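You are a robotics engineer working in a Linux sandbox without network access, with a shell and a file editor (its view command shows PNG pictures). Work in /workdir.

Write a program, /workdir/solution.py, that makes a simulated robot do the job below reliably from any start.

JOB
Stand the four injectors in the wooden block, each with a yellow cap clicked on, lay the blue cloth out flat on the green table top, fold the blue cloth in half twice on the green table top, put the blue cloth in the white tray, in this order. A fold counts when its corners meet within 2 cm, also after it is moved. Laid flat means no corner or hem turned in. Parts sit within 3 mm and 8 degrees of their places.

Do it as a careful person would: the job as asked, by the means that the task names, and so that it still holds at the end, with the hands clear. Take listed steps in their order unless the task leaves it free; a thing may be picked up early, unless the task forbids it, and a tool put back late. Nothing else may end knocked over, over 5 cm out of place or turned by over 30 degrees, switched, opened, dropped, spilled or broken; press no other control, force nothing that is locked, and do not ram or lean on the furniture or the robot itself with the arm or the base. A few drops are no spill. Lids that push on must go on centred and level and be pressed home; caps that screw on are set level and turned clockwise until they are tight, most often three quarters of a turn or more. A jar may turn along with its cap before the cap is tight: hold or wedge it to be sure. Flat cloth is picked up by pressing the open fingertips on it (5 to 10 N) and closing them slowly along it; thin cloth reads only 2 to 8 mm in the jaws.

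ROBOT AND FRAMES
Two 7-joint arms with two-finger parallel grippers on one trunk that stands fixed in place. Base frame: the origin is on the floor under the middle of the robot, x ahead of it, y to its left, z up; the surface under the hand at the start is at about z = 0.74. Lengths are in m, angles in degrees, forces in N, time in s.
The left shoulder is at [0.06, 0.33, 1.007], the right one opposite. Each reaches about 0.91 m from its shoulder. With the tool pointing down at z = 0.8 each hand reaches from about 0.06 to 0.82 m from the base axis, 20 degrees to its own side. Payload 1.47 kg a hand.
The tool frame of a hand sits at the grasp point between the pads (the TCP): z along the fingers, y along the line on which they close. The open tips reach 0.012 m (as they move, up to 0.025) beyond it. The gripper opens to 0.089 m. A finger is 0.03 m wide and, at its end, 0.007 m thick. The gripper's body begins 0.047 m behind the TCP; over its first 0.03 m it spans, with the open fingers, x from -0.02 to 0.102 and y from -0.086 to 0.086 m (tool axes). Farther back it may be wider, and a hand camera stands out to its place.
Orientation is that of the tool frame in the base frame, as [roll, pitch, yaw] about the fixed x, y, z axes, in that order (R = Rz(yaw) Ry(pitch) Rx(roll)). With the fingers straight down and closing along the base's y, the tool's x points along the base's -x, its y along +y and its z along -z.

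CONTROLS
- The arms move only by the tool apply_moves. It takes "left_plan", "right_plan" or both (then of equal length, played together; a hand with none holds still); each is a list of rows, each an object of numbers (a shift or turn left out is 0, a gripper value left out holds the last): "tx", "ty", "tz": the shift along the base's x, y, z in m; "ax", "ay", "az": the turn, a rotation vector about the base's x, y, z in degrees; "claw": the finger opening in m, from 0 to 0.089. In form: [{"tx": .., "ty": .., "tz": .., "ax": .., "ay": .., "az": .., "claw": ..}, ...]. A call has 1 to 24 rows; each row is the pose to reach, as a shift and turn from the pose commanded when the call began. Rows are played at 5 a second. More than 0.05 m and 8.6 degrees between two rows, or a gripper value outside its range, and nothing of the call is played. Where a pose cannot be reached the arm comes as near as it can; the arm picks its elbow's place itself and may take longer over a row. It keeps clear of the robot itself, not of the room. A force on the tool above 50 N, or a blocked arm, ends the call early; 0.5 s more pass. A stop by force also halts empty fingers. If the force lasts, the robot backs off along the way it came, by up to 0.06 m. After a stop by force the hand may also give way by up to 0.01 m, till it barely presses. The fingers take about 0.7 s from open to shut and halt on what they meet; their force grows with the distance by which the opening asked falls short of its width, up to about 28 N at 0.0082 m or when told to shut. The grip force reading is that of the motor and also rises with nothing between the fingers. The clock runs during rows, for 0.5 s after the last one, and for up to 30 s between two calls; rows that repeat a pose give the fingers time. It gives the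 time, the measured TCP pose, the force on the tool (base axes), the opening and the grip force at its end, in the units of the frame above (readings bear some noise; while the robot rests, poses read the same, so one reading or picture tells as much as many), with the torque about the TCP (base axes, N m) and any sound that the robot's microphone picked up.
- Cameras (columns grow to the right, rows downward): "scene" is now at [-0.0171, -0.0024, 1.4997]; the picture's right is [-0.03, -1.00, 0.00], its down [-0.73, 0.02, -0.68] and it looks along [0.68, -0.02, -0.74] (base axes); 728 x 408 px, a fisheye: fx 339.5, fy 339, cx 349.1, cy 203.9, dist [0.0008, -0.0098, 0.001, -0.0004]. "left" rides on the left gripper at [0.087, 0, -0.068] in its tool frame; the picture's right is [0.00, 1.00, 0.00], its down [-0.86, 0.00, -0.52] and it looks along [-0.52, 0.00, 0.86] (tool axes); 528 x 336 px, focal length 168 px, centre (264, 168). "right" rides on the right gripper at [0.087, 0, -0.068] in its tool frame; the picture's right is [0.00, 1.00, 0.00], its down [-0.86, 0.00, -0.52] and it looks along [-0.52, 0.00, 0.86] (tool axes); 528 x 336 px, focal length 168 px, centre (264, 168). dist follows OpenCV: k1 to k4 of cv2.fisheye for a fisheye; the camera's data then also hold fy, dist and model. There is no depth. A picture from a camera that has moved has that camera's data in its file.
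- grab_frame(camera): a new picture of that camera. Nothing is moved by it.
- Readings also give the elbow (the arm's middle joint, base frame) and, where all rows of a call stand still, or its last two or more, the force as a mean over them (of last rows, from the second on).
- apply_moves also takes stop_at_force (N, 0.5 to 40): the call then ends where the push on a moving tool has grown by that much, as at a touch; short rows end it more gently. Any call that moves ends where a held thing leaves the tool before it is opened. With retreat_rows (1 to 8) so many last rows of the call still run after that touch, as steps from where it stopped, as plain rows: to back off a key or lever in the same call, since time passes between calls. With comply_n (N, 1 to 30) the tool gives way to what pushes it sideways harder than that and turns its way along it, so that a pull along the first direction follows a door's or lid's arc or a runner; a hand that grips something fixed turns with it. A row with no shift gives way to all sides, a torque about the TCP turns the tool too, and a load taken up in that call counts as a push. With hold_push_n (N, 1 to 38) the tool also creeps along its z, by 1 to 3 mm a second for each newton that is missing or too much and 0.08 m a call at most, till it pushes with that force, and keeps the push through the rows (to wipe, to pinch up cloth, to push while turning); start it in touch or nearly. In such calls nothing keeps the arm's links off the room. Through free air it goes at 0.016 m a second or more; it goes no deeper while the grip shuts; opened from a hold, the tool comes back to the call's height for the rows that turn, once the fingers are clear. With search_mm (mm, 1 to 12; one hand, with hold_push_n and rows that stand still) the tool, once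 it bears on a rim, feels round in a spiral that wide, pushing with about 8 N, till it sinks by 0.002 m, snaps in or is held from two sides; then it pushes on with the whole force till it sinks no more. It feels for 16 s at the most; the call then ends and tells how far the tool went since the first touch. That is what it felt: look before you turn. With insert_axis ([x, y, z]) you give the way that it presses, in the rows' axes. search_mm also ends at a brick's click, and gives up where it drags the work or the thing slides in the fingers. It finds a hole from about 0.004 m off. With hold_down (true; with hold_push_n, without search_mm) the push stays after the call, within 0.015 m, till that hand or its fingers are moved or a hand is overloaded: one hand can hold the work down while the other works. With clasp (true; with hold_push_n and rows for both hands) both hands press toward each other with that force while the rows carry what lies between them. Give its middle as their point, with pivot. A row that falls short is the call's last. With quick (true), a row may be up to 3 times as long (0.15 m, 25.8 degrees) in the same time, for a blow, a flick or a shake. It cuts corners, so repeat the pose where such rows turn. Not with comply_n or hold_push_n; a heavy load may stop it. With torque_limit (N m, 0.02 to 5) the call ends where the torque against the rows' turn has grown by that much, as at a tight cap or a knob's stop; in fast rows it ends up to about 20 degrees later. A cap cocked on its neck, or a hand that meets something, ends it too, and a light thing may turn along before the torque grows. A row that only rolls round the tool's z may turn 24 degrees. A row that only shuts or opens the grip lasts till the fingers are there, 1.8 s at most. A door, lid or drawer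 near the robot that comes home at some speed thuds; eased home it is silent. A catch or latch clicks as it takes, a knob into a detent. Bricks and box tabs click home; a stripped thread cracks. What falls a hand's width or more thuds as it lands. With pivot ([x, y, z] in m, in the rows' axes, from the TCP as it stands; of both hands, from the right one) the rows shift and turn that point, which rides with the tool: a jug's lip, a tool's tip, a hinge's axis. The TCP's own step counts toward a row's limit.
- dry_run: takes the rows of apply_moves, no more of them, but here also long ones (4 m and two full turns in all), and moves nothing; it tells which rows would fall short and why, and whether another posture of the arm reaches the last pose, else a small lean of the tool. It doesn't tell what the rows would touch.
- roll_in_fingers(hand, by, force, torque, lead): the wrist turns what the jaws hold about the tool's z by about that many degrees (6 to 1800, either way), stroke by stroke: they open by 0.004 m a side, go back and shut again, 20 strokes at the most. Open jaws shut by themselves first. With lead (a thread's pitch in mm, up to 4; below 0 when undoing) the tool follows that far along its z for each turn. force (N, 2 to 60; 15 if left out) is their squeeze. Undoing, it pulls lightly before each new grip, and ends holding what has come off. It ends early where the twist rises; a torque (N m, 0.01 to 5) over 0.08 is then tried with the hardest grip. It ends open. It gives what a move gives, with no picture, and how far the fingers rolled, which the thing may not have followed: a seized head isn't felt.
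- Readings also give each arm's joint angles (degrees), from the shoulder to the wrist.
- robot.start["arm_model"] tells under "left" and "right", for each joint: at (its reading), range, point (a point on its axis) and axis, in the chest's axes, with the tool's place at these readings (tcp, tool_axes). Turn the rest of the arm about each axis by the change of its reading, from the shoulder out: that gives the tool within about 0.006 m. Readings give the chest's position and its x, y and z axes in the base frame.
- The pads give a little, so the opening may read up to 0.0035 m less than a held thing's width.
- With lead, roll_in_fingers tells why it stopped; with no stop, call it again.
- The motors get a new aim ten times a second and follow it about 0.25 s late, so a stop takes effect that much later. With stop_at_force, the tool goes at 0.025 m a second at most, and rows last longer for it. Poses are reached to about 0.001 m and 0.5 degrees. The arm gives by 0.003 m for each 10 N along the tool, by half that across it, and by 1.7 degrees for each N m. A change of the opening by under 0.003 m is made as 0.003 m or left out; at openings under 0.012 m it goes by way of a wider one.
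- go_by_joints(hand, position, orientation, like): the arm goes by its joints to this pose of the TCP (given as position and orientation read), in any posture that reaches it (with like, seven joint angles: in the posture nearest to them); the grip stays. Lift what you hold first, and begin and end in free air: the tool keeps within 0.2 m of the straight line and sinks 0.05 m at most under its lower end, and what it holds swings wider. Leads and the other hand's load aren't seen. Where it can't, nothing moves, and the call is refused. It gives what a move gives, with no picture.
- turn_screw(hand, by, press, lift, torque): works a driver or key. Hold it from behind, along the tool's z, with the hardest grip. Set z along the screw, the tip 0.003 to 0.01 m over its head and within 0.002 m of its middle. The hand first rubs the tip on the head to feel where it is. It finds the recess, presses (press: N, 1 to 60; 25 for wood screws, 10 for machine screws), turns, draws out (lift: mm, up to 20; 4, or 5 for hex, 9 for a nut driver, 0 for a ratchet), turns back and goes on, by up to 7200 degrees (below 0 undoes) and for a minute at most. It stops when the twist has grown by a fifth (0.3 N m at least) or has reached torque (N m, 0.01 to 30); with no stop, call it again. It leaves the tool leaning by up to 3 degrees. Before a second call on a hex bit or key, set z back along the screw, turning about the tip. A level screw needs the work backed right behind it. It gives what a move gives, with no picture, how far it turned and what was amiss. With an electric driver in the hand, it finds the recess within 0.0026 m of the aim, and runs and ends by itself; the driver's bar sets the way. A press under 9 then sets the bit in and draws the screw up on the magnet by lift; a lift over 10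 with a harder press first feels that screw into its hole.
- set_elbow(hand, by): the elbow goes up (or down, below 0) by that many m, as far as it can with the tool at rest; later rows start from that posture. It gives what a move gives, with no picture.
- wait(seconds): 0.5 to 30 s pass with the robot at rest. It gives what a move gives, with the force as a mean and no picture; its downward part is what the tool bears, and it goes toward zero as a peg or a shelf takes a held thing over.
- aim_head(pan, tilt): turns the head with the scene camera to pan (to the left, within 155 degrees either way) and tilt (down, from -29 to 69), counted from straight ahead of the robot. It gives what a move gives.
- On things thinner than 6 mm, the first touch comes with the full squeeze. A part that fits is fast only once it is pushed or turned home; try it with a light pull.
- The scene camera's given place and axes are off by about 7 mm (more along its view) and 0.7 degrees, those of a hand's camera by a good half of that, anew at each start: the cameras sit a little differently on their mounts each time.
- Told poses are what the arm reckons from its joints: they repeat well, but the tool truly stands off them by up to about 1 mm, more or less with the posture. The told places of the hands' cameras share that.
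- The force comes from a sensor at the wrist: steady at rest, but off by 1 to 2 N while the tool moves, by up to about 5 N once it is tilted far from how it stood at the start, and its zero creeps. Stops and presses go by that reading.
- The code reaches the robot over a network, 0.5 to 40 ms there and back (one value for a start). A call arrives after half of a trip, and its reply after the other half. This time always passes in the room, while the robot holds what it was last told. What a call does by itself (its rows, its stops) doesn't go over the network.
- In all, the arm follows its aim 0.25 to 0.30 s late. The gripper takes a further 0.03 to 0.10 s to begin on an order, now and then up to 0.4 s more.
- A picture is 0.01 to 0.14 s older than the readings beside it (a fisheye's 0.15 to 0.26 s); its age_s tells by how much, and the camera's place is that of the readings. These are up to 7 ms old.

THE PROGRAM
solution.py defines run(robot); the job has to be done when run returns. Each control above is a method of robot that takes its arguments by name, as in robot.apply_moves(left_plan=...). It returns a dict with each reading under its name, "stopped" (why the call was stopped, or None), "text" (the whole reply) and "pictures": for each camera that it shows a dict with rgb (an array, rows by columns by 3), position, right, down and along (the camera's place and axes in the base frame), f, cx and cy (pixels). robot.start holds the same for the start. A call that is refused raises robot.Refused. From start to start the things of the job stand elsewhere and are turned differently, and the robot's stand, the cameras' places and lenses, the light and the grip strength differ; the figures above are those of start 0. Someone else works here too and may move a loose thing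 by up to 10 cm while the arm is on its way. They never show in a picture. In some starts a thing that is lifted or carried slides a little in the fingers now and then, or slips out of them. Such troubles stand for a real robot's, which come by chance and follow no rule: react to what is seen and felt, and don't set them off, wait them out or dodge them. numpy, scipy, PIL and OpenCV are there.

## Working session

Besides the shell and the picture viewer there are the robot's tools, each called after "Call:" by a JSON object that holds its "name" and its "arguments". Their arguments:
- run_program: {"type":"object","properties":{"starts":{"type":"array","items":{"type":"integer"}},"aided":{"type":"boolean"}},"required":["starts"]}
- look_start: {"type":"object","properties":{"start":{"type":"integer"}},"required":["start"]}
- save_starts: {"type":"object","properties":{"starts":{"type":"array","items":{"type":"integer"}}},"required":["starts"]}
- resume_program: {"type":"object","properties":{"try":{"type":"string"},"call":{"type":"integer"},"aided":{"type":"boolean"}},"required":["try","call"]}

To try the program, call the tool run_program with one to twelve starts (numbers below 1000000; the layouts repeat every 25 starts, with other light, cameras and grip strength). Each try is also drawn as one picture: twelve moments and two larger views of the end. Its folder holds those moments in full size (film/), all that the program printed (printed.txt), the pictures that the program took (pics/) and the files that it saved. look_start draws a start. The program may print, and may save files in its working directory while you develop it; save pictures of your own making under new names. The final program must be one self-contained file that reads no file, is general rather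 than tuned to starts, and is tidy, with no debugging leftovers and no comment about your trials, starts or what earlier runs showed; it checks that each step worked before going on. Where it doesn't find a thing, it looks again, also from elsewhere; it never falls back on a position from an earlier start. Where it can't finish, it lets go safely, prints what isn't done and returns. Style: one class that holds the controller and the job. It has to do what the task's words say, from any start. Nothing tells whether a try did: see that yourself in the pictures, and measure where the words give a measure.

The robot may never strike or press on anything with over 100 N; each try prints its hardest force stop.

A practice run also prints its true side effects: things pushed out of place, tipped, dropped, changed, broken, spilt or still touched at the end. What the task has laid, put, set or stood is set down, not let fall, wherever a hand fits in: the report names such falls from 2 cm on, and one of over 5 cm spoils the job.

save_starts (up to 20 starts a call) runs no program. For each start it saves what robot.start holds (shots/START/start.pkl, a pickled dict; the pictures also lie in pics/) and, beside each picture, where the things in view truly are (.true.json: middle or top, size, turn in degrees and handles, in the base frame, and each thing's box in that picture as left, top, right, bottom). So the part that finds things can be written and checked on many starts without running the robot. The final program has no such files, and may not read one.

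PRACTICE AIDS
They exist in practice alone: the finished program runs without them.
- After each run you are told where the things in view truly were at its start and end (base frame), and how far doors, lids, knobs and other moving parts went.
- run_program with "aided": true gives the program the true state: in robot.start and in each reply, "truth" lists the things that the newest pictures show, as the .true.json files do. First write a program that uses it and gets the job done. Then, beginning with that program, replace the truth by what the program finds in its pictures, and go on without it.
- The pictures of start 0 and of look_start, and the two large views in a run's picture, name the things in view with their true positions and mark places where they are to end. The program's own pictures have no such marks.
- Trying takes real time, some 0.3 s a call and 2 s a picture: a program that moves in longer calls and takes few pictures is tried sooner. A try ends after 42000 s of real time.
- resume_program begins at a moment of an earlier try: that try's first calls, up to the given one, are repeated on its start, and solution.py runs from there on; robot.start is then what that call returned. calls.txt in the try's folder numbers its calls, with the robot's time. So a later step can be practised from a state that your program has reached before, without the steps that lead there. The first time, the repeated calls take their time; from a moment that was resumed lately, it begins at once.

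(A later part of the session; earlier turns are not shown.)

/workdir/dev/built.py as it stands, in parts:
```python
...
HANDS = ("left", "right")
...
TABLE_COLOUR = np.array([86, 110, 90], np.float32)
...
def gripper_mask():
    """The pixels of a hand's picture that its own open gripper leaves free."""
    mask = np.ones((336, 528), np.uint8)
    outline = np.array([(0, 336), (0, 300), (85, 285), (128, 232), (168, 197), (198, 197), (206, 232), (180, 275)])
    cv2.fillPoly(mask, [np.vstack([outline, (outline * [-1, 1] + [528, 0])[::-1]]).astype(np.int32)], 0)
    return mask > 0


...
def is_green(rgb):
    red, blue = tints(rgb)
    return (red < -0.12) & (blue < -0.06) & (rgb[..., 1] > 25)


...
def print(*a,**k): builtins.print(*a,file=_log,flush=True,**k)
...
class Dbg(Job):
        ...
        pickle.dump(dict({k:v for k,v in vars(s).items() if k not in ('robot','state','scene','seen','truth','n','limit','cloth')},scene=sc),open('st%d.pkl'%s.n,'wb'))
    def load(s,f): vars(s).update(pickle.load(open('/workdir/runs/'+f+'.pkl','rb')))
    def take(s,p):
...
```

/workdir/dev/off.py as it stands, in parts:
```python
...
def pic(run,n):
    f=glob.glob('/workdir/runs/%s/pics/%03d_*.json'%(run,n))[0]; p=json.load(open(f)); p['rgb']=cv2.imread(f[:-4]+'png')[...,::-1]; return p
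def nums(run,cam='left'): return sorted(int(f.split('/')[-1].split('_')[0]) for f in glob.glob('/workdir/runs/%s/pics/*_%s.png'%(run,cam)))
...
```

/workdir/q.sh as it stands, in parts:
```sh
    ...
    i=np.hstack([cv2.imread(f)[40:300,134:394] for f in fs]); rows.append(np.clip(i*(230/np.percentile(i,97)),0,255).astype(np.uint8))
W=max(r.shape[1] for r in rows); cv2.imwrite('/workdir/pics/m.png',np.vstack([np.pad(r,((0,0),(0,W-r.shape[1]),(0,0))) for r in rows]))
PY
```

```bash
cd /workdir && cat dev/02_pictures.py dev/11_looking.py
```

```text
# ---------------------------------------------------------------------- pictures

@lru_cache(maxsize=None)
def gripper_mask():
    """The pixels of a hand's picture that its own open gripper leaves free."""
    mask = np.ones((336, 528), np.uint8)
    outline = np.array([(0, 336), (0, 300), (85, 285), (128, 232), (168, 197), (198, 197), (206, 232), (180, 275)])
    cv2.fillPoly(mask, [np.vstack([outline, (outline * [-1, 1] + [528, 0])[::-1]]).astype(np.int32)], 0)
    return mask > 0


def make_view(picture, error, gain=1.0):
    """A picture with its camera's place and axes corrected by the error of the mount."""
    told = np.array([picture["right"], picture["down"], picture["along"]], float).T
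    rgb = np.minimum(np.asarray(picture["rgb"], np.float32) * gain, 255 * np.min(gain))
    return Record(picture=picture, rgb=rgb, free=gripper_mask(),
                  place=np.asarray(picture["position"], float) + told @ error[:3], axes=told @ spin(error[3:]),
                  f=picture["f"], centre=np.array([picture["cx"], picture["cy"]]) - 0.5)


def project(view, points):
    local = (np.asarray(points) - view.place) @ view.axes
    return view.centre + view.f * local[..., :2] / np.maximum(local[..., 2:], 1e-3)


def rays(view, pixels):
    flat = (np.asarray(pixels, float) - view.centre) / view.f
    return np.concatenate([flat, np.ones_like(flat[..., :1])], axis=-1) @ view.axes.T


def on_level(view, pixels, z):
    """Where the rays through these pixels meet the level z."""
    ray = rays(view, pixels)
    return view.place + ray * (z - view.place[2]) / np.minimum(ray[..., 2:], -1e-3)


def sample(image, pixels):
    """An image's values at these pixels, 0 outside it."""
    grid = np.asarray(pixels, np.float32)
    flat = grid if grid.ndim == 3 else grid.reshape(1, -1, 2)
    values = cv2.remap(image.astype(np.float32, copy=False), flat, None, cv2.INTER_LINEAR)
    return values.reshape(grid.shape[:-1] + image.shape[2:])


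def level_grid(middle, half, step):
    """Places on the level of a middle point; rows run along x, columns along y."""
    along_x, along_y = (np.arange(-round(h / step), round(h / step) + 1) * step for h in np.broadcast_to(half, 2))
    return np.asarray(middle, float) + np.stack(np.meshgrid(along_x, along_y, [0.0], indexing="ij"), axis=-1)[:, :, 0]


def from_above(view, grid):
    """The colours that a view shows at the places of a grid, and which of these it sees."""
    pixels = project(view, grid)
    return sample(view.rgb, pixels), sample(view.free, pixels) > 0.99


def tints(rgb):
    """Red against green and blue against green, both free of brightness."""
    logs = np.log(rgb + 6.0)
    return logs[..., 0] - logs[..., 1], logs[..., 2] - logs[..., 1]


def is_green(rgb):
    red, blue = tints(rgb)
    return (red < -0.12) & (blue < -0.06) & (rgb[..., 1] > 25)


def table_matches(views, middle):
    """Pixel pairs that show the same spot of the table's pattern in two views."""
    grid = level_grid(middle, 0.17, 0.001)
    maps = []
    for view in views:
        rgb, seen = from_above(view, grid)
        pattern = np.dstack([tints(rgb)[0], np.log(rgb.sum(axis=-1) + 18.0)])
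        pattern = cv2.GaussianBlur(pattern, (0, 0), 1.2) - cv2.GaussianBlur(pattern, (0, 0), 7.0)
        plain = cv2.blur(is_green(rgb).astype(np.float32), (41, 41)) > 0.45
        near = np.linalg.norm(grid - view.place, axis=-1) < 0.34
        maps.append((pattern, ndimage.minimum_filter(seen, 51, mode="constant") & plain & near))
    matches = []
    for a, b in combinations(range(len(views)), 2):
        usable = maps[a][1] & maps[b][1]
        usable[:36] = usable[-36:] = usable[:, :36] = usable[:, -36:] = False
        spots = cv2.goodFeaturesToTrack(maps[a][0][..., 0].copy(), 40, 0.02, 16, mask=usable.astype(np.uint8), blockSize=15)
        for column, row in [] if spots is None else spots[:, 0].astype(int):
            patch = maps[a][0][row - 17:row + 18, column - 17:column + 18]
            score = cv2.matchTemplate(maps[b][0][row - 35:row + 36, column - 35:column + 36], patch, cv2.TM_CCOEFF_NORMED)
            i, k = np.unravel_index(np.argmax(score), score.shape)
            if score[i, k] > 0.7 and 0 < i < 36 and 0 < k < 36:
                fine = [(s[0] - s[2]) / (2 * (s[0] - 2 * s[1] + s[2]) - 1e-9) for s in (score[i - 1:i + 2, k], score[i, k - 1:k + 2])]
                moved = grid[row, column] + at(np.add(fine, [i - 18, k - 18]) * 0.001, 0)
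                matches.append((a, b, *project(views[a], grid[row, column]), *project(views[b], moved)))
    return np.array(matches).reshape(-1, 6)


def mount_error(pictures, middle):
    """The camera's shift and turn on its mount that make its views of the table agree, and how well they do."""
    error = np.zeros(6)
    for _ in range(2):
        views = [make_view(picture, error) for picture in pictures]
        matches = table_matches(views, middle)
        if len(matches) < 25:
            return error, np.inf

        def misfit(trial):
            ends = np.zeros((2, len(matches), 3))
            for index, (picture, shift) in enumerate(zip(pictures, trial[6:].reshape(-1, 3))):
                view = make_view(dict(picture, rgb=0, position=picture["position"] + shift), trial[:6])
                for end in range(2):
                    own = matches[:, end] == index
                    ends[end, own] = on_level(view, matches[own, 2 + 2 * end:4 + 2 * end], middle[2])
            gaps = (ends[0] - ends[1])[:, :2].ravel() / 0.0005
            return np.r_[gaps / (1 + gaps ** 2) ** 0.25, trial / spreads]

        spreads = np.repeat([0.004, 0.006, 0.0004], [3, 3, 3 * len(pictures)])
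        fit = least_squares(misfit, np.r_[error, np.zeros(3 * len(pictures))], x_scale=spreads)
        error = fit.x[:6]
    return error, float(np.median(np.abs(fit.fun)) * 0.0005)

    # ------------------------------------------------------------------ looking

    def view(self, hand):
        """A new picture of a hand's camera, with its pose and its colours set right."""
        self.call("wait", seconds=0.5)
        view = make_view(self.call("grab_frame", camera=hand)["pictures"][hand], self.mounts[hand], self.gains[hand])
        if self.width(hand) < OPEN - 0.004:
            points, hidden = gripper_points(round(self.width(hand), 3)), np.zeros(view.free.shape, np.uint8)
            for side, low, high in product((1, -1), (-0.016,), (0.03,)):
                finger = points[(side * points[:, 1] >= 0) & (points[:, 2] > low) & (points[:, 2] < high)]
                cv2.fillConvexPoly(hidden, cv2.convexHull(project(view, placed(finger, [self.pose(hand)])[0]).astype(np.int32)), 1)
            hidden[250:] = 1
            view.free = view.free & (cv2.dilate(hidden, np.ones((9, 9), np.uint8)) == 0)
        return read_colours(view)

    def watch(self, hand, eye, targets, liked=None):
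        """A view of some places from an eye point, or from as little above it as the hand's room allows."""
        room, now = obstacles(self.scene), self.axes(hand) if liked is None else liked
        best, body = (np.inf, None), np.vstack([gripper_points(width) for width in (0.0, 0.045, OPEN)])
        for rise in np.arange(0, 0.2, 0.025):
            place, options = np.asarray(eye, float) + UP * rise, []
            for yaw, pitch in product(range(-170, 180, 20), (0, -15, -30, -45)):
                axes = attitude(yaw, pitch)
                camera = Record(place=place, axes=axes @ CAMERA_AXES, f=185.0, centre=np.array([264.0, 168.0]))
                missed = 1 - sample(gripper_mask(), project(camera, targets)).mean()
                turn = Rotation.from_matrix(axes @ now.T).magnitude()
                options.append((5 * missed + (0.15 if liked is None else 0.8) * turn + 12 * rise + 0.3 * attitude_costs(axes, self.azimuth(hand, place)), axes))
            for cost, axes in sorted(options, key=lambda option: option[0]):
                pose = (place - axes @ CAMERA_AT, axes)
                if cost < best[0] and clearance(room, placed(body, [pose]))[0] > 0.015:
                    effort = strain(self.posture(hand, *pose))
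                    if effort < 1.1:
                        best = min(best, (cost + effort ** 2, pose), key=lambda option: option[0])
        if best[1] is not None:
            self.travel(hand, best[1], OPEN)
        return self.view(hand)

    def calibrate(self, hand, middle):
        """Find how the hand's camera sits on its mount, from views of the bare table."""
        azimuth, pictures = self.azimuth(hand, middle), []
        for twist, pitch, eye in ((-80, -20, (0.07, 0.0, 0.22)), (-45, -28, (-0.05, -0.04, 0.21)), (-25, 0, (0.04, -0.06, 0.18)),
                                  (25, -28, (-0.04, 0.05, 0.25)), (40, 0, (0.08, 0.02, 0.19)), (80, -20, (-0.02, -0.05, 0.22))):
            axes = attitude(azimuth + twist, pitch)
            place = middle + eye - axes @ CAMERA_AT
            while strain(self.posture(hand, place, axes)) > 1.2 and apart(place, middle) < 0.3:
                place = place - heading(azimuth) * 0.02 * np.sign(apart(place, self.chest + self.models[hand].point[0]) - 0.45)
            self.travel(hand, (place, axes), OPEN)
            view = self.view(hand)
            pictures.append(dict(view.picture, rgb=view.rgb))
        self.mounts[hand], residual = mount_error(pictures, middle)
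        if DEBUG: print('cal', hand, self.mounts[hand], residual)

    def park(self, hand):
        place = self.chest + [0.38, SIDE[hand] * 0.45, 0.08]
        self.travel(hand, (place, attitude(0)), OPEN)

    def set_up(self):
        """Get to know the cameras and the things that stay where they are."""
        scene, views = self.scene, []
        for hand in HANDS:
            self.swing(hand, self.chest + [0.42, 0.05 + SIDE[hand] * 0.29, 0.1], attitude(0, -30))
            self.grip(hand, OPEN)
        for hand in HANDS:
            view = self.view(hand)
            shown = view.rgb[is_green(view.rgb) & view.free]
            if len(shown) < 2000:
                raise Trouble("the green table top is not in view")
            self.gains[hand] = TABLE_COLOUR / np.median(shown, axis=0)
            views.append(read_colours(make_view(view.picture, self.mounts[hand], self.gains[hand])))
        middle = at(self.chest + [0.55, 0, 0], scene.table)
        scene.edges = table_edges(views, middle)
        block = find_box(views, "block", middle + [0, 0.1, 0.062], (0.3, 0.5))
        bare = at(block.top + [0.03, -0.33, 0], scene.table)
        self.park("left")
        self.calibrate("right", bare)
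        self.park("right")
        self.calibrate("left", bare)
        square = lattice((-0.12, 0, 0.2, 0.42), (-0.25, 0, 0.35), [-0.05])
        views = [self.watch("left", block.top + [0.1, side, 0.36], block.top + square) for side in (-0.15, 0.1)]
        scene.boxes = {"block": find_box(views, "block", block.top, 0.15),
                       "rack": find_box(views, "rack", at(block.top, scene.table + 0.06), 0.18, range(-40, 41, 4)),
                       "tray": find_box(views, "tray", at(block.top + [0.25, 0, 0], scene.table + 0.022), (0.15, 0.3), range(-44, 46, 4)),
                       "basket": find_box(views, "basket", at(block.top + [0, 0.25, 0], scene.table + 0.045), 0.15, range(-24, 25, 4))}
        self.place_board()
        grid = level_grid(bare + [0, -0.25, 0.02], 0.28, 0.005)
        cloth = grid[ndimage.binary_opening(evidence(views, "blue", grid)[0] > 0.4, iterations=2)]
        if len(cloth):
            scene.heaps = [make_box((cloth.min(axis=0) + cloth.max(axis=0)) / 2 + UP * 0.03, 0.0, np.ptp(cloth, axis=0) + [0.02, 0.02, 0.05])]

    def place_board(self):
        scene, rack = self.scene, self.scene.boxes["rack"]
        board = make_box(rack.top - RACK_ON_BOARD * rack.turn[:, 0] - UP * SIZES["rack"][2], rack.yaw, SIZES["board"])
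        scene.boxes["board"] = board
        scene.area = (board.top[:2] + [0.03, -0.17], np.array([0.22, 0.35]))

    def follow_box(self, views, name, reach):
        """Bring a box up to date, on the level where it shows best."""
        old, table = self.scene.boxes[name], self.scene.table
        levels = (table + 0.062, table + 0.05) if name == "block" else (old.top[2],)
        finds = [find_box(views, name, at(old.top, level), reach, old.yaw + np.arange(-32, 33, 4)) for level in levels]
        found = max(finds, key=lambda box: box.match + box.clearness + 0.1 * (box.top[2] == old.top[2]))
        if found.match > 0.25:
            self.scene.boxes[name] = found

    def survey(self):
        """Find the block, the injectors and the caps anew, looking from more places while some are missing."""
        scene, views = self.scene, []
        eyes = [(0.02, -0.41), (0.02, -0.3), (0.02, -0.17), (0.045, -0.04), (0.045, 0.07), (-0.09, 0.05),
                (-0.08, -0.08), (0.14, 0.0), (-0.03, 0.14), (-0.08, -0.25), (0.12, -0.25)]
        if self.position("left")[1] > scene.boxes["board"].top[1] - 0.1:
            eyes[:6] = eyes[5::-1]
        for eye in eyes:
            board = scene.boxes["board"]
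            targets = board.top + lattice(np.linspace(-0.14, 0.16, 5), eye[1] + np.linspace(-0.13, 0.08, 4), [0]) @ board.turn.T
            views.append(self.watch("left", board.top + board.turn @ at(eye, 0.24), targets, attitude(-90, -15)))
            if len(views) in (6, 8, 11):
                self.read_scene(views)
                if len(scene.things) == 8:
                    break

    def read_scene(self, views):
        scene = self.scene
        self.follow_box(views, "rack", 0.11)
        self.follow_box(views, "block", 0.13)
        self.place_board()
        for view in views:
            prepare(view, scene)
        known, scene.views, scene.things = [thing.seat for thing in scene.things], views, []
        for name in ("block", "rack"):
            for index, hole in enumerate(holes_of(scene.boxes[name])):
                filled = clutter(views, hole) > (0.22 if (name, index) in known else 0.27)
                capped = name == "block" and evidence(views, "cap", hole + lattice((-0.004, 0.004), (-0.004, 0.004), [0.048]))[0].mean() > 0.55
                for kind, height, there in (("injector", 0.002, filled), ("cap", 0.043, filled and capped)):
                    if there:
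                        scene.things.append(make_thing(kind, hole + UP * height, UP, (name, index)))
                        claim(views, scene.things[-1])
        for kind in PROFILES:
            scene.things += find_loose(views, scene, kind, max(4 - len(self.things(kind)), 0))

    def things(self, kind, seat=None):
        """The things of a kind: all, those in the block or the rack, or the loose ones."""
        return [thing for thing in self.scene.things if thing.kind == kind and seat in (None, thing.seat[0])]

    def look_closer(self, thing, eyes):
        """Fit a thing anew to views from close by; tell whether it is still there."""
        scene = self.scene
        views = [self.watch("left", thing.place + eye, thing.place + lattice((-0.035, 0.035), (-0.035, 0.035), [0])) for eye in eyes]
        return self.refit(thing, views + sorted(scene.views, key=lambda view: apart(view.place, thing.place))[:2])

    def refit(self, thing, views):
        scene = self.scene
        for view in views:
            prepare(view, scene)
        for other in scene.things:
            if other is not thing:
                claim(views, other)
        if thing.kind == "cap":
            found = fit_cap(views, scene, [(thing.place, level) for level in supports(scene, thing.place)])
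        else:
            found = fit_injector(views, scene, thing)
        if DEBUG and (not found.sound or np.linalg.norm(found.place - thing.place) > 0.003 or found.axis @ thing.axis < 0.99): print('  refit', thing.kind, found.place - thing.place, found.axis, 'mis %.2f sure %.2f' % (found.misfit, found.sure), found.sound)
        if found.sound and np.linalg.norm(found.place - thing.place) < 0.03:
            vars(thing).update(vars(found), examined=True)
            return True
        self.doubted.append(thing.place)
        return sum(np.linalg.norm(place - thing.place) < 0.008 for place in self.doubted) > 1
```

```bash
cd /workdir && head -12 runs/109_start209/log.txt | cut -c1-200; grep -h '^cal' runs/10[0-9]*/log.txt runs/0[2-9]*/log.txt | awk '{print $NF}' | grep -c inf;  grep '^cal.*inf' runs/*/log.txt | cut -c1-60; grep -h '^cal' runs/*/log.txt | wc -l; cd runs/109_start209; grep -n grab calls.txt | head -16 | tr '\n' ' '; ls pics | grep png | head -70 | tr '\n' ' '
```

```text
cal right [-0.002  -0.0013 -0.0053  0.0025  0.0051 -0.0112] 0.00010503077733172865
cal left [0. 0. 0. 0. 0. 0.] inf
  #54 TEXT left hand out of reach, approached as far as the arm can: row 1
  #56 TEXT right hand out of reach, approached as far as the arm can: row 1
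spot [ 0.19  -0.505 -0.012] 0.024999999999999994
  #72 TEXT right hand out of reach, approached as far as the arm can: row 1
#74 112s CLOTH 0.205 0.21 0.806 S149 (61,-333,5) (9,-421,1) (-81,-378,1) (5,-280,1)
  flat 0.1521 [237. 322. 500. 447.] (11.4, 57)
  #79 drag ('r', array([ -34., -296.]), array([57., 88.,  2.]), array([-1., -2.,  7.])) 
  #84 TEXT right hand out of reach, approached as far as the arm can: row 1
#89 155s CLOTH 0.318 0.32 0.793 S210 (170,-6,1) (64,-101,1) (-36,-47,1) (97,101,1)
  flat 0.1175 [146.  67. 158. 212.] (9.7, -113)
1
runs/109_start209/log.txt:cal left [0. 0. 0. 0. 0. 0.] inf
261
6:6 10.6 s grab_frame 8:8 11.6 s grab_frame 12:12 19.0 s grab_frame 15:15 22.8 s grab_frame 18:18 26.6 s grab_frame 21:21 31.5 s grab_frame 24:24 35.3 s grab_frame 27:27 39.3 s grab_frame 31:31 51.2 s grab_frame 34:34 55.0 s grab_frame 37:37 58.8 s grab_frame 40:40 63.2 s grab_frame 43:43 67.0 s grab_frame 46:46 71.0 s grab_frame 49:49 75.8 s grab_frame 52:52 80.4 s grab_frame 000_left.png 000_right.png 000_scene.png 007_left.png 009_right.png 014_right.png 018_right.png 021_right.png 025_right.png 028_right.png 032_right.png 038_left.png 041_left.png 045_left.png 049_left.png 052_left.png 056_left.png 060_left.png 063_left.png 071_right.png 075_right.png 078_right.png 082_right.png 085_right.png 090_right.png 106_right.png 109_right.png 126_right.png 129_right.png 145_right.png 149_right.png 164_right.png 167_right.png 203_right.png 207_right.png 224_right.png 227_right.png 241_right.png 245_right.png 259_right.png 262_right.png 276_right.png 279_right.png 304_right.png 307_right.png 322_right.png 326_right.png 342_right.png 346_right.png 366_right.png 369_right.png 374_left.png 381_left.png 386_right.png 389_right.png 392_right.png 395_right.png 417_right.png 420_right.png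 435_right.png 438_right.png 452_right.png 455_right.png 468_right.png 472_right.png 485_right.png 488_right.png 501_right.png 504_right.png 527_right.png 
```

```bash
cd /workdir && cat > mm.sh <<'EOF'
#!/bin/bash
# mm.sh DIR scale cols names...
python3 - "$@" <<'PY'
import sys,glob,cv2,numpy as np
d=glob.glob('/workdir/runs/'+sys.argv[1]+'*')[0]; sc=float(sys.argv[2]); cols=int(sys.argv[3]); ims=[]
for a in sys.argv[4:]:
    f=sorted(glob.glob(d+'/pics/'+a+'*.png')+glob.glob(d+'/'+a+'*.png'))[0]
    i=cv2.resize(cv2.imread(f),(int(528*sc),int(336*sc)),interpolation=cv2.INTER_AREA if sc<1 else cv2.INTER_CUBIC); cv2.putText(i,a,(2,12),0,0.4,(0,255,255),1); ims.append(i)
while len(ims)%cols: ims.append(ims[0]*0)
cv2.imwrite('/workdir/pics/m.png',np.vstack([np.hstack(ims[k:k+cols]) for k in range(0,len(ims),cols)]))
PY
EOF
chmod +x mm.sh; ./mm.sh 109_start209 0.7 4 007 009 014 038 045 060 063 374
```

```text
(no output)
```

View /workdir/pics/m.png

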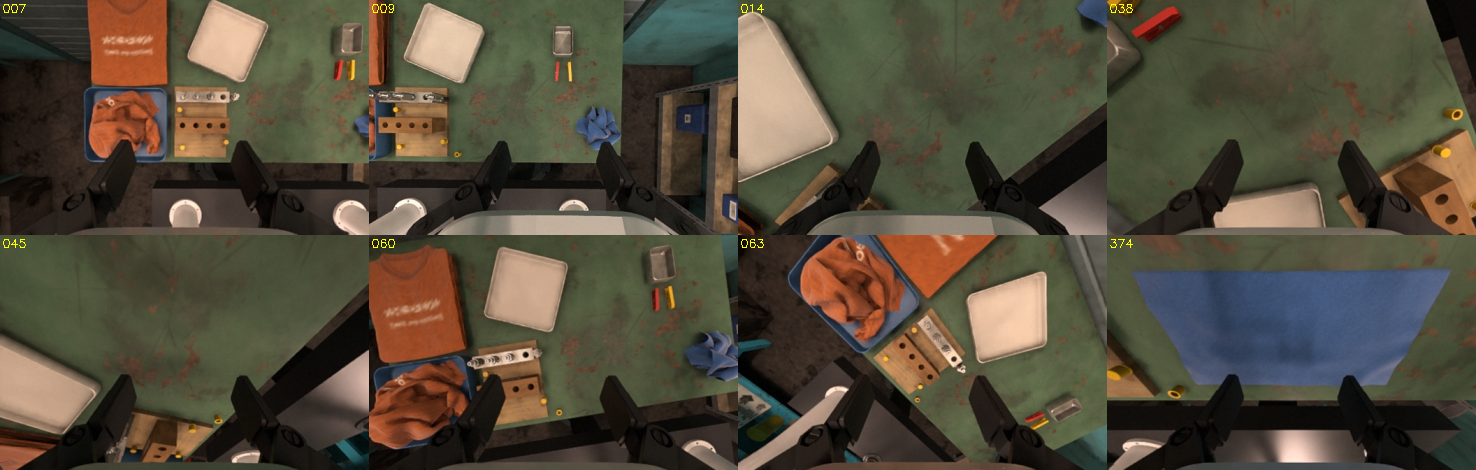

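```bash
cd /workdir && cat dev/off.py; cat dev/03_shapes.py dev/04_finding.py
```

```text
import pickle,time,sys,glob,json
DEBUG=1
exec(''.join(open(p).read() for p in sorted(glob.glob('/workdir/dev/[0-9][0-9]_*.py'))))
np.set_printoptions(precision=3,suppress=True,linewidth=200)
class R: start=pickle.load(open('/workdir/shots/0/start.pkl','rb'))
def synth(bx,by,things,blk=(-8,0),tray=(0.26,-0.06),basket=0):
    j=Job(R); sc=j.scene; b=np.array([bx,by,0.752])
    sc.boxes={'block':make_box(b+[blk[0]/1000,blk[1]/1000,0.05],0,SIZES['block']),'rack':make_box(b+[0.09,0,0.048],0,SIZES['rack']),'tray':make_box(b+[*tray,0.01],0,SIZES['tray']),'basket':make_box(b+[-0.01,0.272+basket,0.033],0,SIZES['basket'])}
    j.place_board(); sc.edges=np.array([[-1,0,-(bx-0.16)],[0,-1,-(by-0.785)]]); sc.views=[]
    for k,p,a in things:
        sc.things.append(make_thing({'i':'injector','c':'cap'}[k],b+np.array(p)/1000,UP if a=='^' else -UP if a=='v' else heading(a)))
    return j
A=lambda m:'(%d,%d,%d)'%tuple(Rotation.from_matrix(m@DOWN).as_euler('ZYX',degrees=True).round())
def show(p):
    print(None if p is None else ('c%.1f'%p.cost,A(p.axes),A(p.axes_there),p.goal.place,p.goal.axis,vars(p.hold)))
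def pic(run,n):
    f=glob.glob('/workdir/runs/%s/pics/%03d_*.json'%(run,n))[0]; p=json.load(open(f)); p['rgb']=cv2.imread(f[:-4]+'png')[...,::-1]; return p
def nums(run,cam='left'): return sorted(int(f.split('/')[-1].split('_')[0]) for f in glob.glob('/workdir/runs/%s/pics/*_%s.png'%(run,cam)))
def state(run,n):
    j=Job(R); vars(j).update(pickle.load(open('/workdir/runs/%s/st%d.pkl'%(run,n),'rb'))); j.scene.views=[]; return j
def tile(ims,cols,sc=1,name='/workdir/pics/m.png'):
    ims=[np.clip(i if i.ndim==3 else np.dstack([i]*3),0,255).astype(np.uint8) for i in ims]
    ims=[cv2.resize(i,None,fx=sc,fy=sc,interpolation=cv2.INTER_CUBIC if sc>1 else cv2.INTER_AREA) for i in ims]
    H=max(i.shape[0] for i in ims);W=max(i.shape[1] for i in ims)
    ims=[np.pad(i,((0,H-i.shape[0]),(0,W-i.shape[1]),(0,0))) for i in ims]
    while len(ims)%cols: ims.append(ims[0]*0)
    cv2.imwrite(name,np.vstack([np.hstack(ims[i:i+cols]) for i in range(0,len(ims),cols)])[...,::-1])

# ---------------------------------------------------------------------- shapes

# Round things as stacked cylinders (from, to, radius) along an axis that points up when they stand.
PROFILES = {"injector": np.array([(-45, -30, 3.5), (-30, -1.5, 9.5), (-1.5, 29, 12), (29, 35, 8), (35, 45, 6)]) / 1000,
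            "cap": np.array([(-7, 7, 8.5)]) / 1000}
SIZES = {"block": (0.054, 0.184, 0.050), "rack": (0.0365, 0.182, 0.048), "board": (0.270, 0.200, 0.012),
         "tray": (0.235, 0.235, 0.022), "basket": (0.264, 0.290, 0.045)}
RACK_ON_BOARD = 0.090
HOLES = np.array([0.069, 0.023, -0.023, -0.069])
HOLE_RADIUS = 0.010


def make_box(top, yaw, size):
    """An upright box, given by the middle of its top."""
    half = np.asarray(size, float) / 2
    return Record(top=np.asarray(top, float), yaw=yaw, half=half, place=top - half * UP, turn=spin(UP * np.radians(yaw)))


def make_thing(kind, place, axis, seat=("loose", 0)):
    return Record(kind=kind, place=np.asarray(place, float), axis=unit(axis), seat=seat,
                  misfit=9.0, seen=False, sound=False, sure=0.0, cost=0.0, examined=False)


def holes_of(box):
    return box.top + np.outer(HOLES, box.turn[:, 1])


def rack_parts(rack):
    """The two plates of the rack as one slab, and its two end walls."""
    depth, length, height = 2 * rack.half
    return [make_box(rack.top, rack.yaw, (depth, length, 0.024))] + [
        make_box(rack.top + rack.turn[:, 1] * side * (length / 2 - 0.002), rack.yaw, (depth, 0.004, height)) for side in (1, -1)]


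def tray_walls(tray):
    return [make_box(tray.top + heading(tray.yaw + turn) * (tray.half[0] - 0.004), tray.yaw + turn, (0.008, *2 * tray.half[1:]))
            for turn in range(0, 360, 90)]


def box_distance(box, points):
    x, y, z = np.moveaxis(np.abs((points - box.place) @ box.turn) - box.half, -1, 0)
    return np.sqrt(x.clip(0) ** 2 + y.clip(0) ** 2 + z.clip(0) ** 2) + np.minimum(np.maximum(np.maximum(x, y), z), 0)


def thing_distance(thing, points):
    offset = points - thing.place
    along = offset @ thing.axis
    across = np.sqrt(np.maximum(offset ** 2 @ np.ones(3) - along ** 2, 0))
    nearest = np.inf
    for low, high, radius in PROFILES[thing.kind]:
        ends, side = np.maximum(low - along, along - high), across - radius
        nearest = np.minimum(nearest, np.sqrt(ends.clip(0) ** 2 + side.clip(0) ** 2) + np.minimum(np.maximum(ends, side), 0))
    return nearest


def depth_below(kind, rise):
    """How far a thing reaches below its middle when its axis has this upward part."""
    low, high, radius = PROFILES[kind].T
    rise = np.asarray(rise, float)[..., None]
    return (np.maximum(-low * rise, -high * rise) + radius * np.sqrt(np.maximum(1 - rise ** 2, 0))).max(axis=-1)


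def frame_of(axis):
    """Axes whose third is the given one and whose first is level."""
    level = unit(np.cross(UP, axis)) if abs(axis[2]) < 0.999 else unit(np.cross([0.0, 1.0, 0.0], axis))
    return np.column_stack([level, np.cross(axis, level), axis])


def skin_of(thing):
    """Points on the surface of a thing."""
    ring = np.array([heading(angle) for angle in range(0, 360, 45)])
    local = [ring * radius + UP * along for low, high, radius in PROFILES[thing.kind] for along in np.linspace(low, high, 3)]
    return thing.place + np.vstack(local) @ frame_of(thing.axis).T


def entry_depth(box, origin, directions):
    """How far rays run before they enter a box; infinite for those that miss it."""
    start, slope = (origin - box.place) @ box.turn, directions @ box.turn + 1e-9
    one, two = (-box.half - start) / slope, (box.half - start) / slope
    enter, leave = np.minimum(one, two).max(axis=-1), np.maximum(one, two).min(axis=-1)
    return np.where((enter < leave) & (enter > 0), enter, np.inf)


def outline_distance(thing, origin, directions):
    """How far rays of unit length pass outside a thing (below 0: through it)."""
    offset = thing.place - origin
    miss = directions * (directions @ offset)[:, None] - offset
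    facing = directions @ thing.axis
    sine = np.sqrt(np.maximum(1 - facing ** 2, 1e-6))
    along = miss @ thing.axis / sine
    across = np.sqrt(np.maximum((miss ** 2).sum(axis=1) - along ** 2, 0))
    angles = np.radians([0, 12, 28, 48, 69, 90])[:, None]
    girth = np.sqrt((np.cos(angles) * facing) ** 2 + np.sin(angles) ** 2)
    nearest = np.inf
    for low, high, radius in PROFILES[thing.kind]:
        past = np.maximum(low * sine - along, along - high * sine)
        nearest = np.minimum(nearest, (past * np.cos(angles) + across * np.sin(angles) - radius * girth).max(axis=0))
    return nearest


# ---------------------------------------------------------------------- finding things

def ramp(value, low, high):
    return np.clip((value - low) / (high - low), 0, 1)


def enclosed(mask):
    return (ndimage.binary_fill_holes(mask) & ~mask).astype(np.float32)


def read_colours(view):
    """Give a view a map for each colour that tells things apart."""
    red, blue = tints(cv2.GaussianBlur(view.rgb, (0, 0), 0.6))
    view.light = view.rgb.mean(axis=-1)
    grey = np.exp(-(red ** 2 + blue ** 2) / 0.15 ** 2)
    yellow = ramp(-blue - red, 0.25, 0.45) * ramp(-blue, 0.3, 0.42) * ramp(red, -0.16, -0.06) * ramp(view.light, 10, 20)
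    view.maps = {"injector": ramp(grey, 0.15, 0.6) * (1 - ramp(-red - blue, 0.09, 0.2) * ramp(-red, -0.02, 0.04)),
                 "cap": np.maximum(cv2.morphologyEx(yellow, cv2.MORPH_CLOSE, np.ones((3, 3))), enclosed(yellow > 0.5)),
                 "steel": ramp(grey, 0.15, 0.6) * ramp(view.light, 55, 85),
                 "wood": np.exp(-((red - 0.3) ** 2 + (blue + 0.37) ** 2) / 0.17 ** 2) * ramp(view.light, 35, 60),
                 "blue": ramp(blue, 0.08, 0.2) * ramp(-red, 0.05, 0.15),
                 "cloth": ramp(blue, -0.05, 0.3) * ramp(-red, 0.03, 0.12),
                 "gaudy": np.maximum(yellow, ramp(red, 0.6, 0.9)),
                 "green": is_green(view.rgb).astype(np.float32)}
    return view


def evidence(views, colour, places):
    """How much of a colour the views show at these places, and how many of them see each."""
    total = count = 0.0
    for view in views:
        pixels = project(view, places)
        seen = sample(view.free, pixels)
        total, count = total + seen * sample(view.maps[colour], pixels), count + seen
    return total / np.maximum(count, 0.5), count


def box_pattern(name, places):
    """Weights for the colour at places on the level of a box's top, in the box's axes."""
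    half = np.array(SIZES[name][:2]) / 2
    beyond = (np.abs(places[..., :2]) - half).max(axis=-1)
    parts = [((beyond < 0) & (beyond > (-0.012 if name == "basket" else -1)), 1.0), ((beyond > 0) & (beyond < 0.012), -0.6)]
    if name in ("block", "rack"):
        hole = np.hypot(places[..., :1], places[..., 1:2] - HOLES).min(axis=-1) < HOLE_RADIUS
        parts = [(parts[0][0] & ~hole, 1.0), parts[1], (hole, -0.6 if name == "block" else -0.1)]
    return sum(mask * weight / mask.sum() for mask, weight in parts).astype(np.float32)


def fit_edges(views, name, box):
    """The box moved till the outline of its top lies on edges of the pictures, and how clear these edges are."""
    run = np.linspace(-0.85, 0.85, 24)
    sides = [(normal, np.roll(normal, 1)) for normal in np.array([(1, 0), (-1, 0), (0, 1), (0, -1)], float)]
    points = [at((normal + part * along) * box.half[:2], 0) for normal, along in sides for part in run]
    normals = [at(normal, 0) for normal, _ in sides for _ in run]
    if name in ("block", "rack"):
        for hole, angle in product(HOLES, range(0, 360, 30)):
            points.append([0, hole, 0] + heading(angle) * HOLE_RADIUS)
            normals.append(heading(angle))
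    points, normals = np.array(points), np.array(normals)

    def moved(change):
        return make_box(box.top + at(change, 0) * 0.001, box.yaw + change[2] * 0.5, 2 * box.half)

    def dullness(change, reach):
        trial = moved(change)
        pairs = trial.top + np.stack([points + normals * reach, points - normals * reach]) @ trial.turn.T
        total = count = 0.0
        for view in views:
            pixels = project(view, pairs)
            (outer, inner), seen = sample(view.rgb, pixels), sample(view.free, pixels).min(axis=0)
            contrast = np.linalg.norm(outer - inner, axis=1) / (np.linalg.norm(outer + inner, axis=1) + 40)
            total, count = total + seen @ np.sqrt(contrast), count + seen.sum()
        return -total / max(count, len(points) / 2)

    change = np.zeros(3)
    for reach, stride in ((0.003, 2.5), (0.001, 0.8)):
        simplex = change + np.vstack([np.zeros(3), np.eye(3) * stride])
        fit = minimize(dullness, change, args=(reach,), method="Nelder-Mead",
                       options={"initial_simplex": simplex, "xatol": 0.05, "fatol": 1e-3})
        change = fit.x
    return moved(change), -fit.fun + np.mean([dullness(change + off, 0.001) for off in ([5, 5, 0], [-5, -5, 0])])


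def find_box(views, name, middle, reach, turns=range(-90, 90, 4)):
    """The box of this name whose top lies on the level of the middle and within reach of it, with its scores."""
    colour = {"block": "wood", "rack": "steel", "tray": "steel", "basket": "blue"}[name]
    step = 0.002 if name in ("block", "rack") else 0.004
    radius = np.hypot(*SIZES[name][:2]) / 2 + 0.015
    grid, patch = level_grid(middle, np.add(reach, radius), step), level_grid(np.zeros(3), radius, step)
    shown, best = evidence(views, colour, grid)[0].astype(np.float32), (-np.inf, None)
    for yaw in turns:
        score = cv2.matchTemplate(shown, box_pattern(name, patch @ spin(UP * np.radians(yaw))), cv2.TM_CCORR)
        if score.max() > best[0]:
            row, column = np.add(np.unravel_index(np.argmax(score), score.shape), len(patch) // 2)
            best = (float(score.max()), make_box(grid[row, column], yaw, SIZES[name]))
    box, clearness = fit_edges(views, name, best[1])
    box.match, box.clearness = best[0], clearness
    return box


def table_edges(views, middle):
    """The lines (normal and offset) that bound the green top in front and on the right."""
    grid = level_grid(middle, (0.55, 0.9), 0.004)
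    green = ndimage.binary_opening(evidence(views, "green", grid)[0] > 0.45, iterations=2)
    labels, count = ndimage.label(green)
    if count == 0:
        raise Trouble("the green table top is not in view")
    largest = green & (np.bincount(labels[green])[labels] > 150)
    corners = cv2.boxPoints(cv2.minAreaRect(grid[largest][:, :2].astype(np.float32))).astype(float)
    normals = np.array([unit(a + b - 2 * corners.mean(axis=0)) for a, b in zip(corners, np.roll(corners, 1, axis=0))])
    return np.column_stack([normals, (normals * corners).sum(axis=1)])[normals.sum(axis=1) < 0]


def sharpened(edge, views, near):
    """An edge of the table, moved to where close views show it beside a place."""
    normal, offsets = at(edge, 0), np.arange(-0.04, 0.04, 0.001)
    line = near + normal * inside_by(edge[None], near) + np.outer(np.arange(-0.1, 0.1, 0.004), np.cross(UP, normal))
    green = evidence(views, "green", line[:, None] + np.outer(offsets, normal))[0].mean(axis=0)
    return edge + [0, 0, offsets[np.argmin(ndimage.gaussian_filter1d(green, 2, order=1))]]


def inside_by(edges, places):
    """How far places lie inside the table's edges."""
    return (edges[:, 2] - np.asarray(places)[..., :2] @ edges[:, :2].T).min(axis=-1)


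def prepare(view, scene):
    """Work out for each pixel how far it can see, and whether an injector would stand out there."""
    directions = rays(view, np.dstack(np.indices(view.free.shape)[::-1]))
    view.directions = directions / np.linalg.norm(directions, axis=-1, keepdims=True)
    depths = {name: entry_depth(make_box(box.top + UP * 0.001, box.yaw, 2 * box.half + 0.003), view.place, view.directions)
              for name, box in scene.boxes.items() if name != "board"}
    rack = scene.boxes["rack"]
    solid = [entry_depth(box, view.place, view.directions) for box in (scene.boxes["board"], *rack_parts(rack))]
    view.depth = np.minimum.reduce([depths["block"], depths["basket"], *solid]).clip(0, 9).astype(np.float32)
    ground = view.place + directions * (scene.table - view.place[2]) / np.minimum(directions[..., 2:], -1e-3)
    plain = np.isinf(depths["rack"]) & np.isinf(depths["tray"]) & (inside_by(scene.edges, ground) > 0.008)
    view.telling = {"injector": view.free & plain, "cap": view.free.copy()}


def window(view, thing, margin):
    """The rows and columns of the pixels that pass near a thing, and how far outside it they pass."""
    pixels = project(view, skin_of(thing))
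    spare = margin * view.f / max((thing.place - view.place) @ view.axes[:, 2], 0.05) + 1
    low = np.clip(pixels.min(axis=0) - spare, 0, view.free.shape[::-1]).astype(int)
    high = np.clip(pixels.max(axis=0) + spare + 1, 0, view.free.shape[::-1]).astype(int)
    rows, columns = np.mgrid[low[1]:high[1], low[0]:high[0]].reshape(2, -1)
    outside = outline_distance(thing, view.place, view.directions[rows, columns])
    return rows[outside < margin], columns[outside < margin], outside[outside < margin]


def claim(views, thing):
    """Take the pixels of a known thing out of the search for others."""
    for view in views:
        rows, columns, _ = window(view, thing, 0.002)
        for kind, telling in view.telling.items():
            telling[rows, columns] &= (view.maps[kind][rows, columns] > 0.5) & (kind != thing.kind)


def fit_outline(views, thing, vary, count):
    """The thing, changed by vary, whose outline agrees best with its colour in the views."""
    patches = []
    for view in views:
        rows, columns, _ = window(view, thing, 0.007)
        distance = np.linalg.norm(thing.place - view.place)
        use = view.telling[thing.kind][rows, columns] & (view.depth[rows, columns] > distance - 0.008)
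        if use.sum() > 10:
            patches.append((view.place, view.directions[rows[use], columns[use]], 0.45 * distance / view.f,
                            view.maps[thing.kind][rows[use], columns[use]]))
    if not patches:
        return make_thing(thing.kind, thing.place, thing.axis)
    shown = np.concatenate([patch[3] for patch in patches])

    def drawn(change):
        trial = vary(thing, change)
        return np.concatenate([0.5 - 0.5 * np.tanh(outline_distance(trial, origin, directions) / (2 * blur))
                               for origin, directions, blur, _ in patches])

    fit = least_squares(lambda change: np.r_[drawn(change - 10) - shown, 0.05 * (change - 10)], np.full(count, 10.0),
                        diff_step=0.02, ftol=1e-3, xtol=1e-3, max_nfev=15)
    model = drawn(fit.x - 10)
    fitted = vary(thing, fit.x - 10)
    fitted.misfit = ((model - shown) ** 2).sum() / max(model.sum(), 1.0)
    fitted.seen = model.sum() > 60
    fitted.sound = fitted.seen and model @ shown > 0.75 * (model @ model) and fitted.misfit < 0.42
    return fitted


def freely(thing, change):
    frame = frame_of(thing.axis)
    return make_thing(thing.kind, thing.place + change[:3] * 0.001, thing.axis + frame[:, :2] @ change[3:] * 0.03)


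def on_its_level(thing, change):
    return make_thing(thing.kind, thing.place + at(change, 0) * 0.001, spin(UP * change[2] * 0.1) @ thing.axis)


def best_guess(views, scene, origin, direction):
    """The injector on a ray that agrees best with the views."""
    axes = np.array([heading(turn) * np.cos(rise) + UP * np.sin(rise) for rise in np.radians([-30, -15, -3, 8, 22, 37, 52, 66, 79, 90])
                     for turn in np.linspace(0, 360, max(int(40 * np.cos(rise)), 1), endpoint=False)])
    spots = origin + np.outer((scene.table + np.arange(0.012, 0.125, 0.006) - origin[2]) / direction[2], direction)
    places = spots[:, None, None] - np.arange(-0.02, 0.031, 0.008)[:, None, None] * axes
    axes = np.broadcast_to(axes, places.shape).reshape(-1, 3)
    places = places.reshape(-1, 3)
    height = places[:, 2] - depth_below("injector", axes[:, 2]) - scene.table
    perched = (axes[:, 2] > 0.85) & (box_distance(scene.boxes["block"], places - 0.04 * axes) < 0.003)
    keep = (height > -0.005) & ((height < 0.018) | perched)
    places, axes = places[keep], axes[keep]
    marks = np.array([(along, 0, 1) for along in (-41, -33, 33, 41)] + [(along, side, 1) for along in (-24, -12, 0, 12, 24) for side in (-6, 6)]
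                     + [(along, side, -0.5) for along in (-36, -18, 0, 18, 36) for side in (-17, 17)] + [(-53, 0, -1), (53, 0, -1)])
    total = np.zeros(len(places))
    for view in views:
        sight = places - view.place
        distance = np.linalg.norm(sight, axis=1, keepdims=True)
        across = np.cross(axes, sight / distance)
        sine = np.linalg.norm(across, axis=1, keepdims=True) + 1e-6
        pixels = project(view, places[:, None] + 0.001 * (marks[:, :1] * axes[:, None] + marks[:, 1:2] * (across / sine)[:, None]))
        told = sample(view.telling["injector"], pixels) * (sample(view.depth, pixels) > distance - 0.012)
        grey, steel = sample(view.maps["injector"], pixels), sample(view.maps["steel"], pixels)
        told[:, -2:] *= sine > 0.4
        total += (told * np.where(marks[:, 2] > 0, 2 * grey - 1, marks[:, 2] * grey)).sum(axis=1)
        total += ((told * (2 * steel - grey))[:, 4:14] @ np.sign(marks[4:14, 0])) * 0.3 * sine[:, 0]
    best = np.argmax(total)
    return make_thing("injector", places[best], axes[best])


def supports(scene, place):
    """The levels on which a thing at this place may rest."""
    board = scene.boxes["board"]
    beyond = (np.abs((place - board.top) @ board.turn) - board.half)[:2].max()
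    return [level for level, fits in ((scene.table, beyond > -0.004), (board.top[2], beyond < 0.004)) if fits]


def fit_injector(views, scene, guess):
    """The injector near a guess; one that lies flat is held to the level on which it lies."""
    found = fit_outline(views, fit_outline(views, guess, freely, 5), freely, 5)
    gaps = found.place[2] - depth_below("injector", found.axis[2]) - np.array(supports(scene, found.place))
    propped = min(box_distance(box, skin_of(found)).min() for box in scene.boxes.values()) < 0.01
    unreal = gaps.max() < -0.005 or gaps.min() > 0.005 and not propped
    if unreal or abs(found.axis[2]) < 0.17:
        eye = min((view.place for view in views), key=lambda place: np.linalg.norm(place - found.place))
        starts = [eye + (found.place - eye) * (level + 0.0124 - eye[2]) / (found.place[2] - eye[2]) for level in supports(scene, found.place)]
        flat = min((fit_outline(views, make_thing("injector", start, found.axis * [1, 1, 0]), on_its_level, 3) for start in starts),
                   key=lambda fit: fit.misfit)
        if unreal or flat.misfit < 1.25 * found.misfit + 0.03:
            found = flat
    shine = evidence(views, "steel", found.place + np.outer([0.004, 0.012, 0.02, 0.028], found.axis))[0].max()
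    found.sound = found.sound and shine > 0.3 and inside_by(scene.edges, found.place) > 0
    return found


def fit_cap(views, scene, spots):
    """The cap near one of these spots, standing, upside down or on its side."""
    fits = [fit_outline(views, make_thing("cap", at(spot, level + depth_below("cap", axis[2])), axis), on_its_level, 3)
            for spot, level in spots for axis in (UP, heading(0), heading(60), heading(120))]
    cap = min(fits, key=lambda fit: fit.misfit)
    frame = frame_of(cap.axis)[:, :2].T
    ring = np.array([heading(angle)[:2] for angle in range(0, 360, 45)]) @ frame
    shade = {}
    for end in (1, -1):
        face, votes = cap.place + end * 0.007 * cap.axis, [(0.0, 0.02)]
        for view in views:
            sight = view.place - face
            facing, (bore, rim) = end * unit(sight) @ cap.axis, project(view, face + np.stack([ring * 0.003, ring * 0.0072]))
            if facing > 0.25 and sample(view.free, bore).min() > 0.9 and sample(view.depth, bore).min() > np.linalg.norm(sight):
                darker = 1 - sample(view.light, bore).mean() / max(np.median(sample(view.light, rim)), 1.0)
                votes.append((darker - 0.15, facing ** 2 * (0.15 / np.linalg.norm(sight)) ** 2))
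        shade[end] = np.dot(*np.transpose(votes))
    cap.sure = abs(shade[1] - shade[-1])
    if shade[1] > shade[-1]:
        cap.axis = -cap.axis
    return cap


def find_loose(views, scene, kind, wanted):
    """Things of a kind that lie or stand about, found by explaining the thickest patches of their colour."""
    found, spent = [], [np.zeros(view.free.shape, np.uint8) for view in views]
    for _ in range(wanted + 8):
        seeds = []
        for view, used in zip(views, spent):
            reach = (scene.table + 0.015 - view.place[2]) / np.minimum(view.directions[..., 2], -1e-3)
            ground = view.place + view.directions * reach[..., None]
            open_ground = (np.abs(ground[..., :2] - scene.area[0]) < scene.area[1]).all(axis=-1) & (view.depth > reach - 0.06)
            patch = (cv2.blur(view.maps[kind], (3, 3)) > 0.5) & view.telling[kind] & open_ground & (used == 0)
            thickness = cv2.distanceTransform(patch.astype(np.uint8), cv2.DIST_L2, 3) * reach.clip(0, 0.4) / view.f
            seeds.append((thickness.max(), np.unravel_index(np.argmax(thickness), thickness.shape)))
        index = int(np.argmax([seed[0] for seed in seeds]))
        view, (thickness, (row, column)) = views[index], seeds[index]
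        if len(found) == wanted or thickness < (0.005 if kind == "injector" else 0.003):
            break
        cv2.circle(spent[index], (int(column), int(row)), 12, 1, -1)
        if kind == "injector":
            thing = fit_injector(views, scene, best_guess(views, scene, view.place, view.directions[row, column]))
        else:
            spots = [(on_level(view, [column, row], level + 0.008), level) for level in (scene.table, scene.boxes["board"].top[2])]
            spots = [(spot, level) for spot, level in spots if level in supports(scene, spot)] or spots
            thing = fit_cap(views, scene, spots)
        if DEBUG > 1: print('   try', kind, thing.place, thing.axis, 'mis %.2f' % thing.misfit, thing.sound, index, row, column)
        if thing.sound:
            found.append(thing)
            claim(views, thing)
    return found


def clutter(views, hole):
    """How uneven the top looks round a hole in the views that see it best: an injector in it always hides some."""
    ring = np.array([heading(angle) * radius for angle in range(0, 360, 15) for radius in (0.0125, 0.015)])
    spreads = []
    for view in views:
        pixels = project(view, hole + ring)
        if sample(view.free, pixels).min() > 0.9 and unit(view.place - hole)[2] < 0.99:
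            colours = np.log(sample(view.rgb, pixels) + 10)
            spreads.append(np.quantile(np.linalg.norm(colours - np.median(colours, axis=0), axis=1), 0.85))
    return float(np.mean(sorted(spreads)[:2])) if spreads else np.inf
```

```bash
cd /workdir && cat > /tmp/t.py <<'EOF'
exec(open('/workdir/dev/off.py').read())
import os
seen=set(); out=[]
for d in sorted(glob.glob('/workdir/runs/*_start*'))[::-1]:
    run=d.split('/')[-1]; s=run.split('start')[1]
    if s in seen or not os.path.exists(d+'/log.txt') or 'cal left' not in open(d+'/log.txt').read() or int(run[:3])<20: continue
    if not nums(run) or len(nums(run))<3: continue
    seen.add(s)
    for cam in HANDS:
        p=pic(run,nums(run,cam)[1]); rgb=p['rgb'].astype(np.float32); fr=gripper_mask()
        g=np.ones(3); ns=[]; gs=[]
        for k in range(4):
            m=is_green(rgb*g)&fr; ns.append(m.sum()); g=TABLE_COLOUR/np.median(rgb[m],axis=0); gs.append(g)
        t=lambda g:np.array([np.log(g[0]/g[1]),np.log(g[2]/g[1]),np.log(g[1])])
        out.append((ns[0]/ns[-1],run,cam,ns,t(gs[0]),t(gs[-1])-t(gs[0])))
print(len(seen))
for o in sorted(out,key=lambda o:o[0])[:10]+sorted(out,key=lambda o:o[0])[-6:]: print('%.2f'%o[0],o[1],o[2],[int(x) for x in o[3]],*o[4:])
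EOF
python3 /tmp/t.py
```

```text
77
0.58 109_start209 right [27455, 43935, 47415, 47415] [-0.083  0.127  0.168] [-0.04   0.006 -0.021]
0.76 038_start105 left [27528, 34957, 35783, 36107] [-0.075  0.087 -0.241] [-0.022 -0.002  0.022]
0.89 051_start156 right [44754, 50385, 50385, 50385] [-0.067  0.105  0.   ] [0. 0. 0.]
0.92 037_start78 right [43767, 46599, 47462, 47462] [-0.057  0.087 -0.053] [-0.01  -0.011  0.   ]
0.93 070_start182 left [37532, 39762, 40462, 40419] [-0.029  0.046  0.235] [-0.012  0.003  0.012]
0.93 041_start132 left [36724, 39548, 39548, 39548] [-0.038  0.04  -0.018] [0. 0. 0.]
0.93 109_start212 left [40622, 43068, 43628, 43628] [-0.035  0.061 -0.136] [-0.008 -0.008  0.008]
0.93 038_start114 right [41016, 43913, 43913, 43913] [-0.036  0.019 -0.22 ] [0. 0. 0.]
0.94 109_start200 right [43934, 46477, 46972, 46972] [-0.038  0.065 -0.19 ] [-0.008 -0.008  0.008]
0.94 070_start184 left [40062, 42229, 42616, 42616] [-0.034  0.069  0.   ] [-0.009  0.003  0.009]
1.12 109_start214 left [40016, 35691, 35770, 35770] [ 0.02   0.076 -0.087] [-0.003  0.008 -0.008]
1.12 051_start158 right [44141, 39213, 39364, 39364] [-0.01   0.057 -0.079] [-0.004  0.006 -0.017]
1.14 038_start100 right [54218, 47951, 47594, 47594] [0.015 0.087 0.095] [ 0.004  0.016 -0.03 ]
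1.18 037_start76 right [53302, 45162, 44891, 45358] [-0.013  0.087 -0.087] [-0.006  0.014 -0.025]
1.20 037_start87 right [58863, 48264, 49063, 49063] [-0.027  0.104 -0.104] [-0.014  0.016 -0.016]
1.25 109_start209 left [3799, 2835, 2734, 3045] [ 0.127 -0.058  0.894] [-0.002 -0.016  0.069]
```

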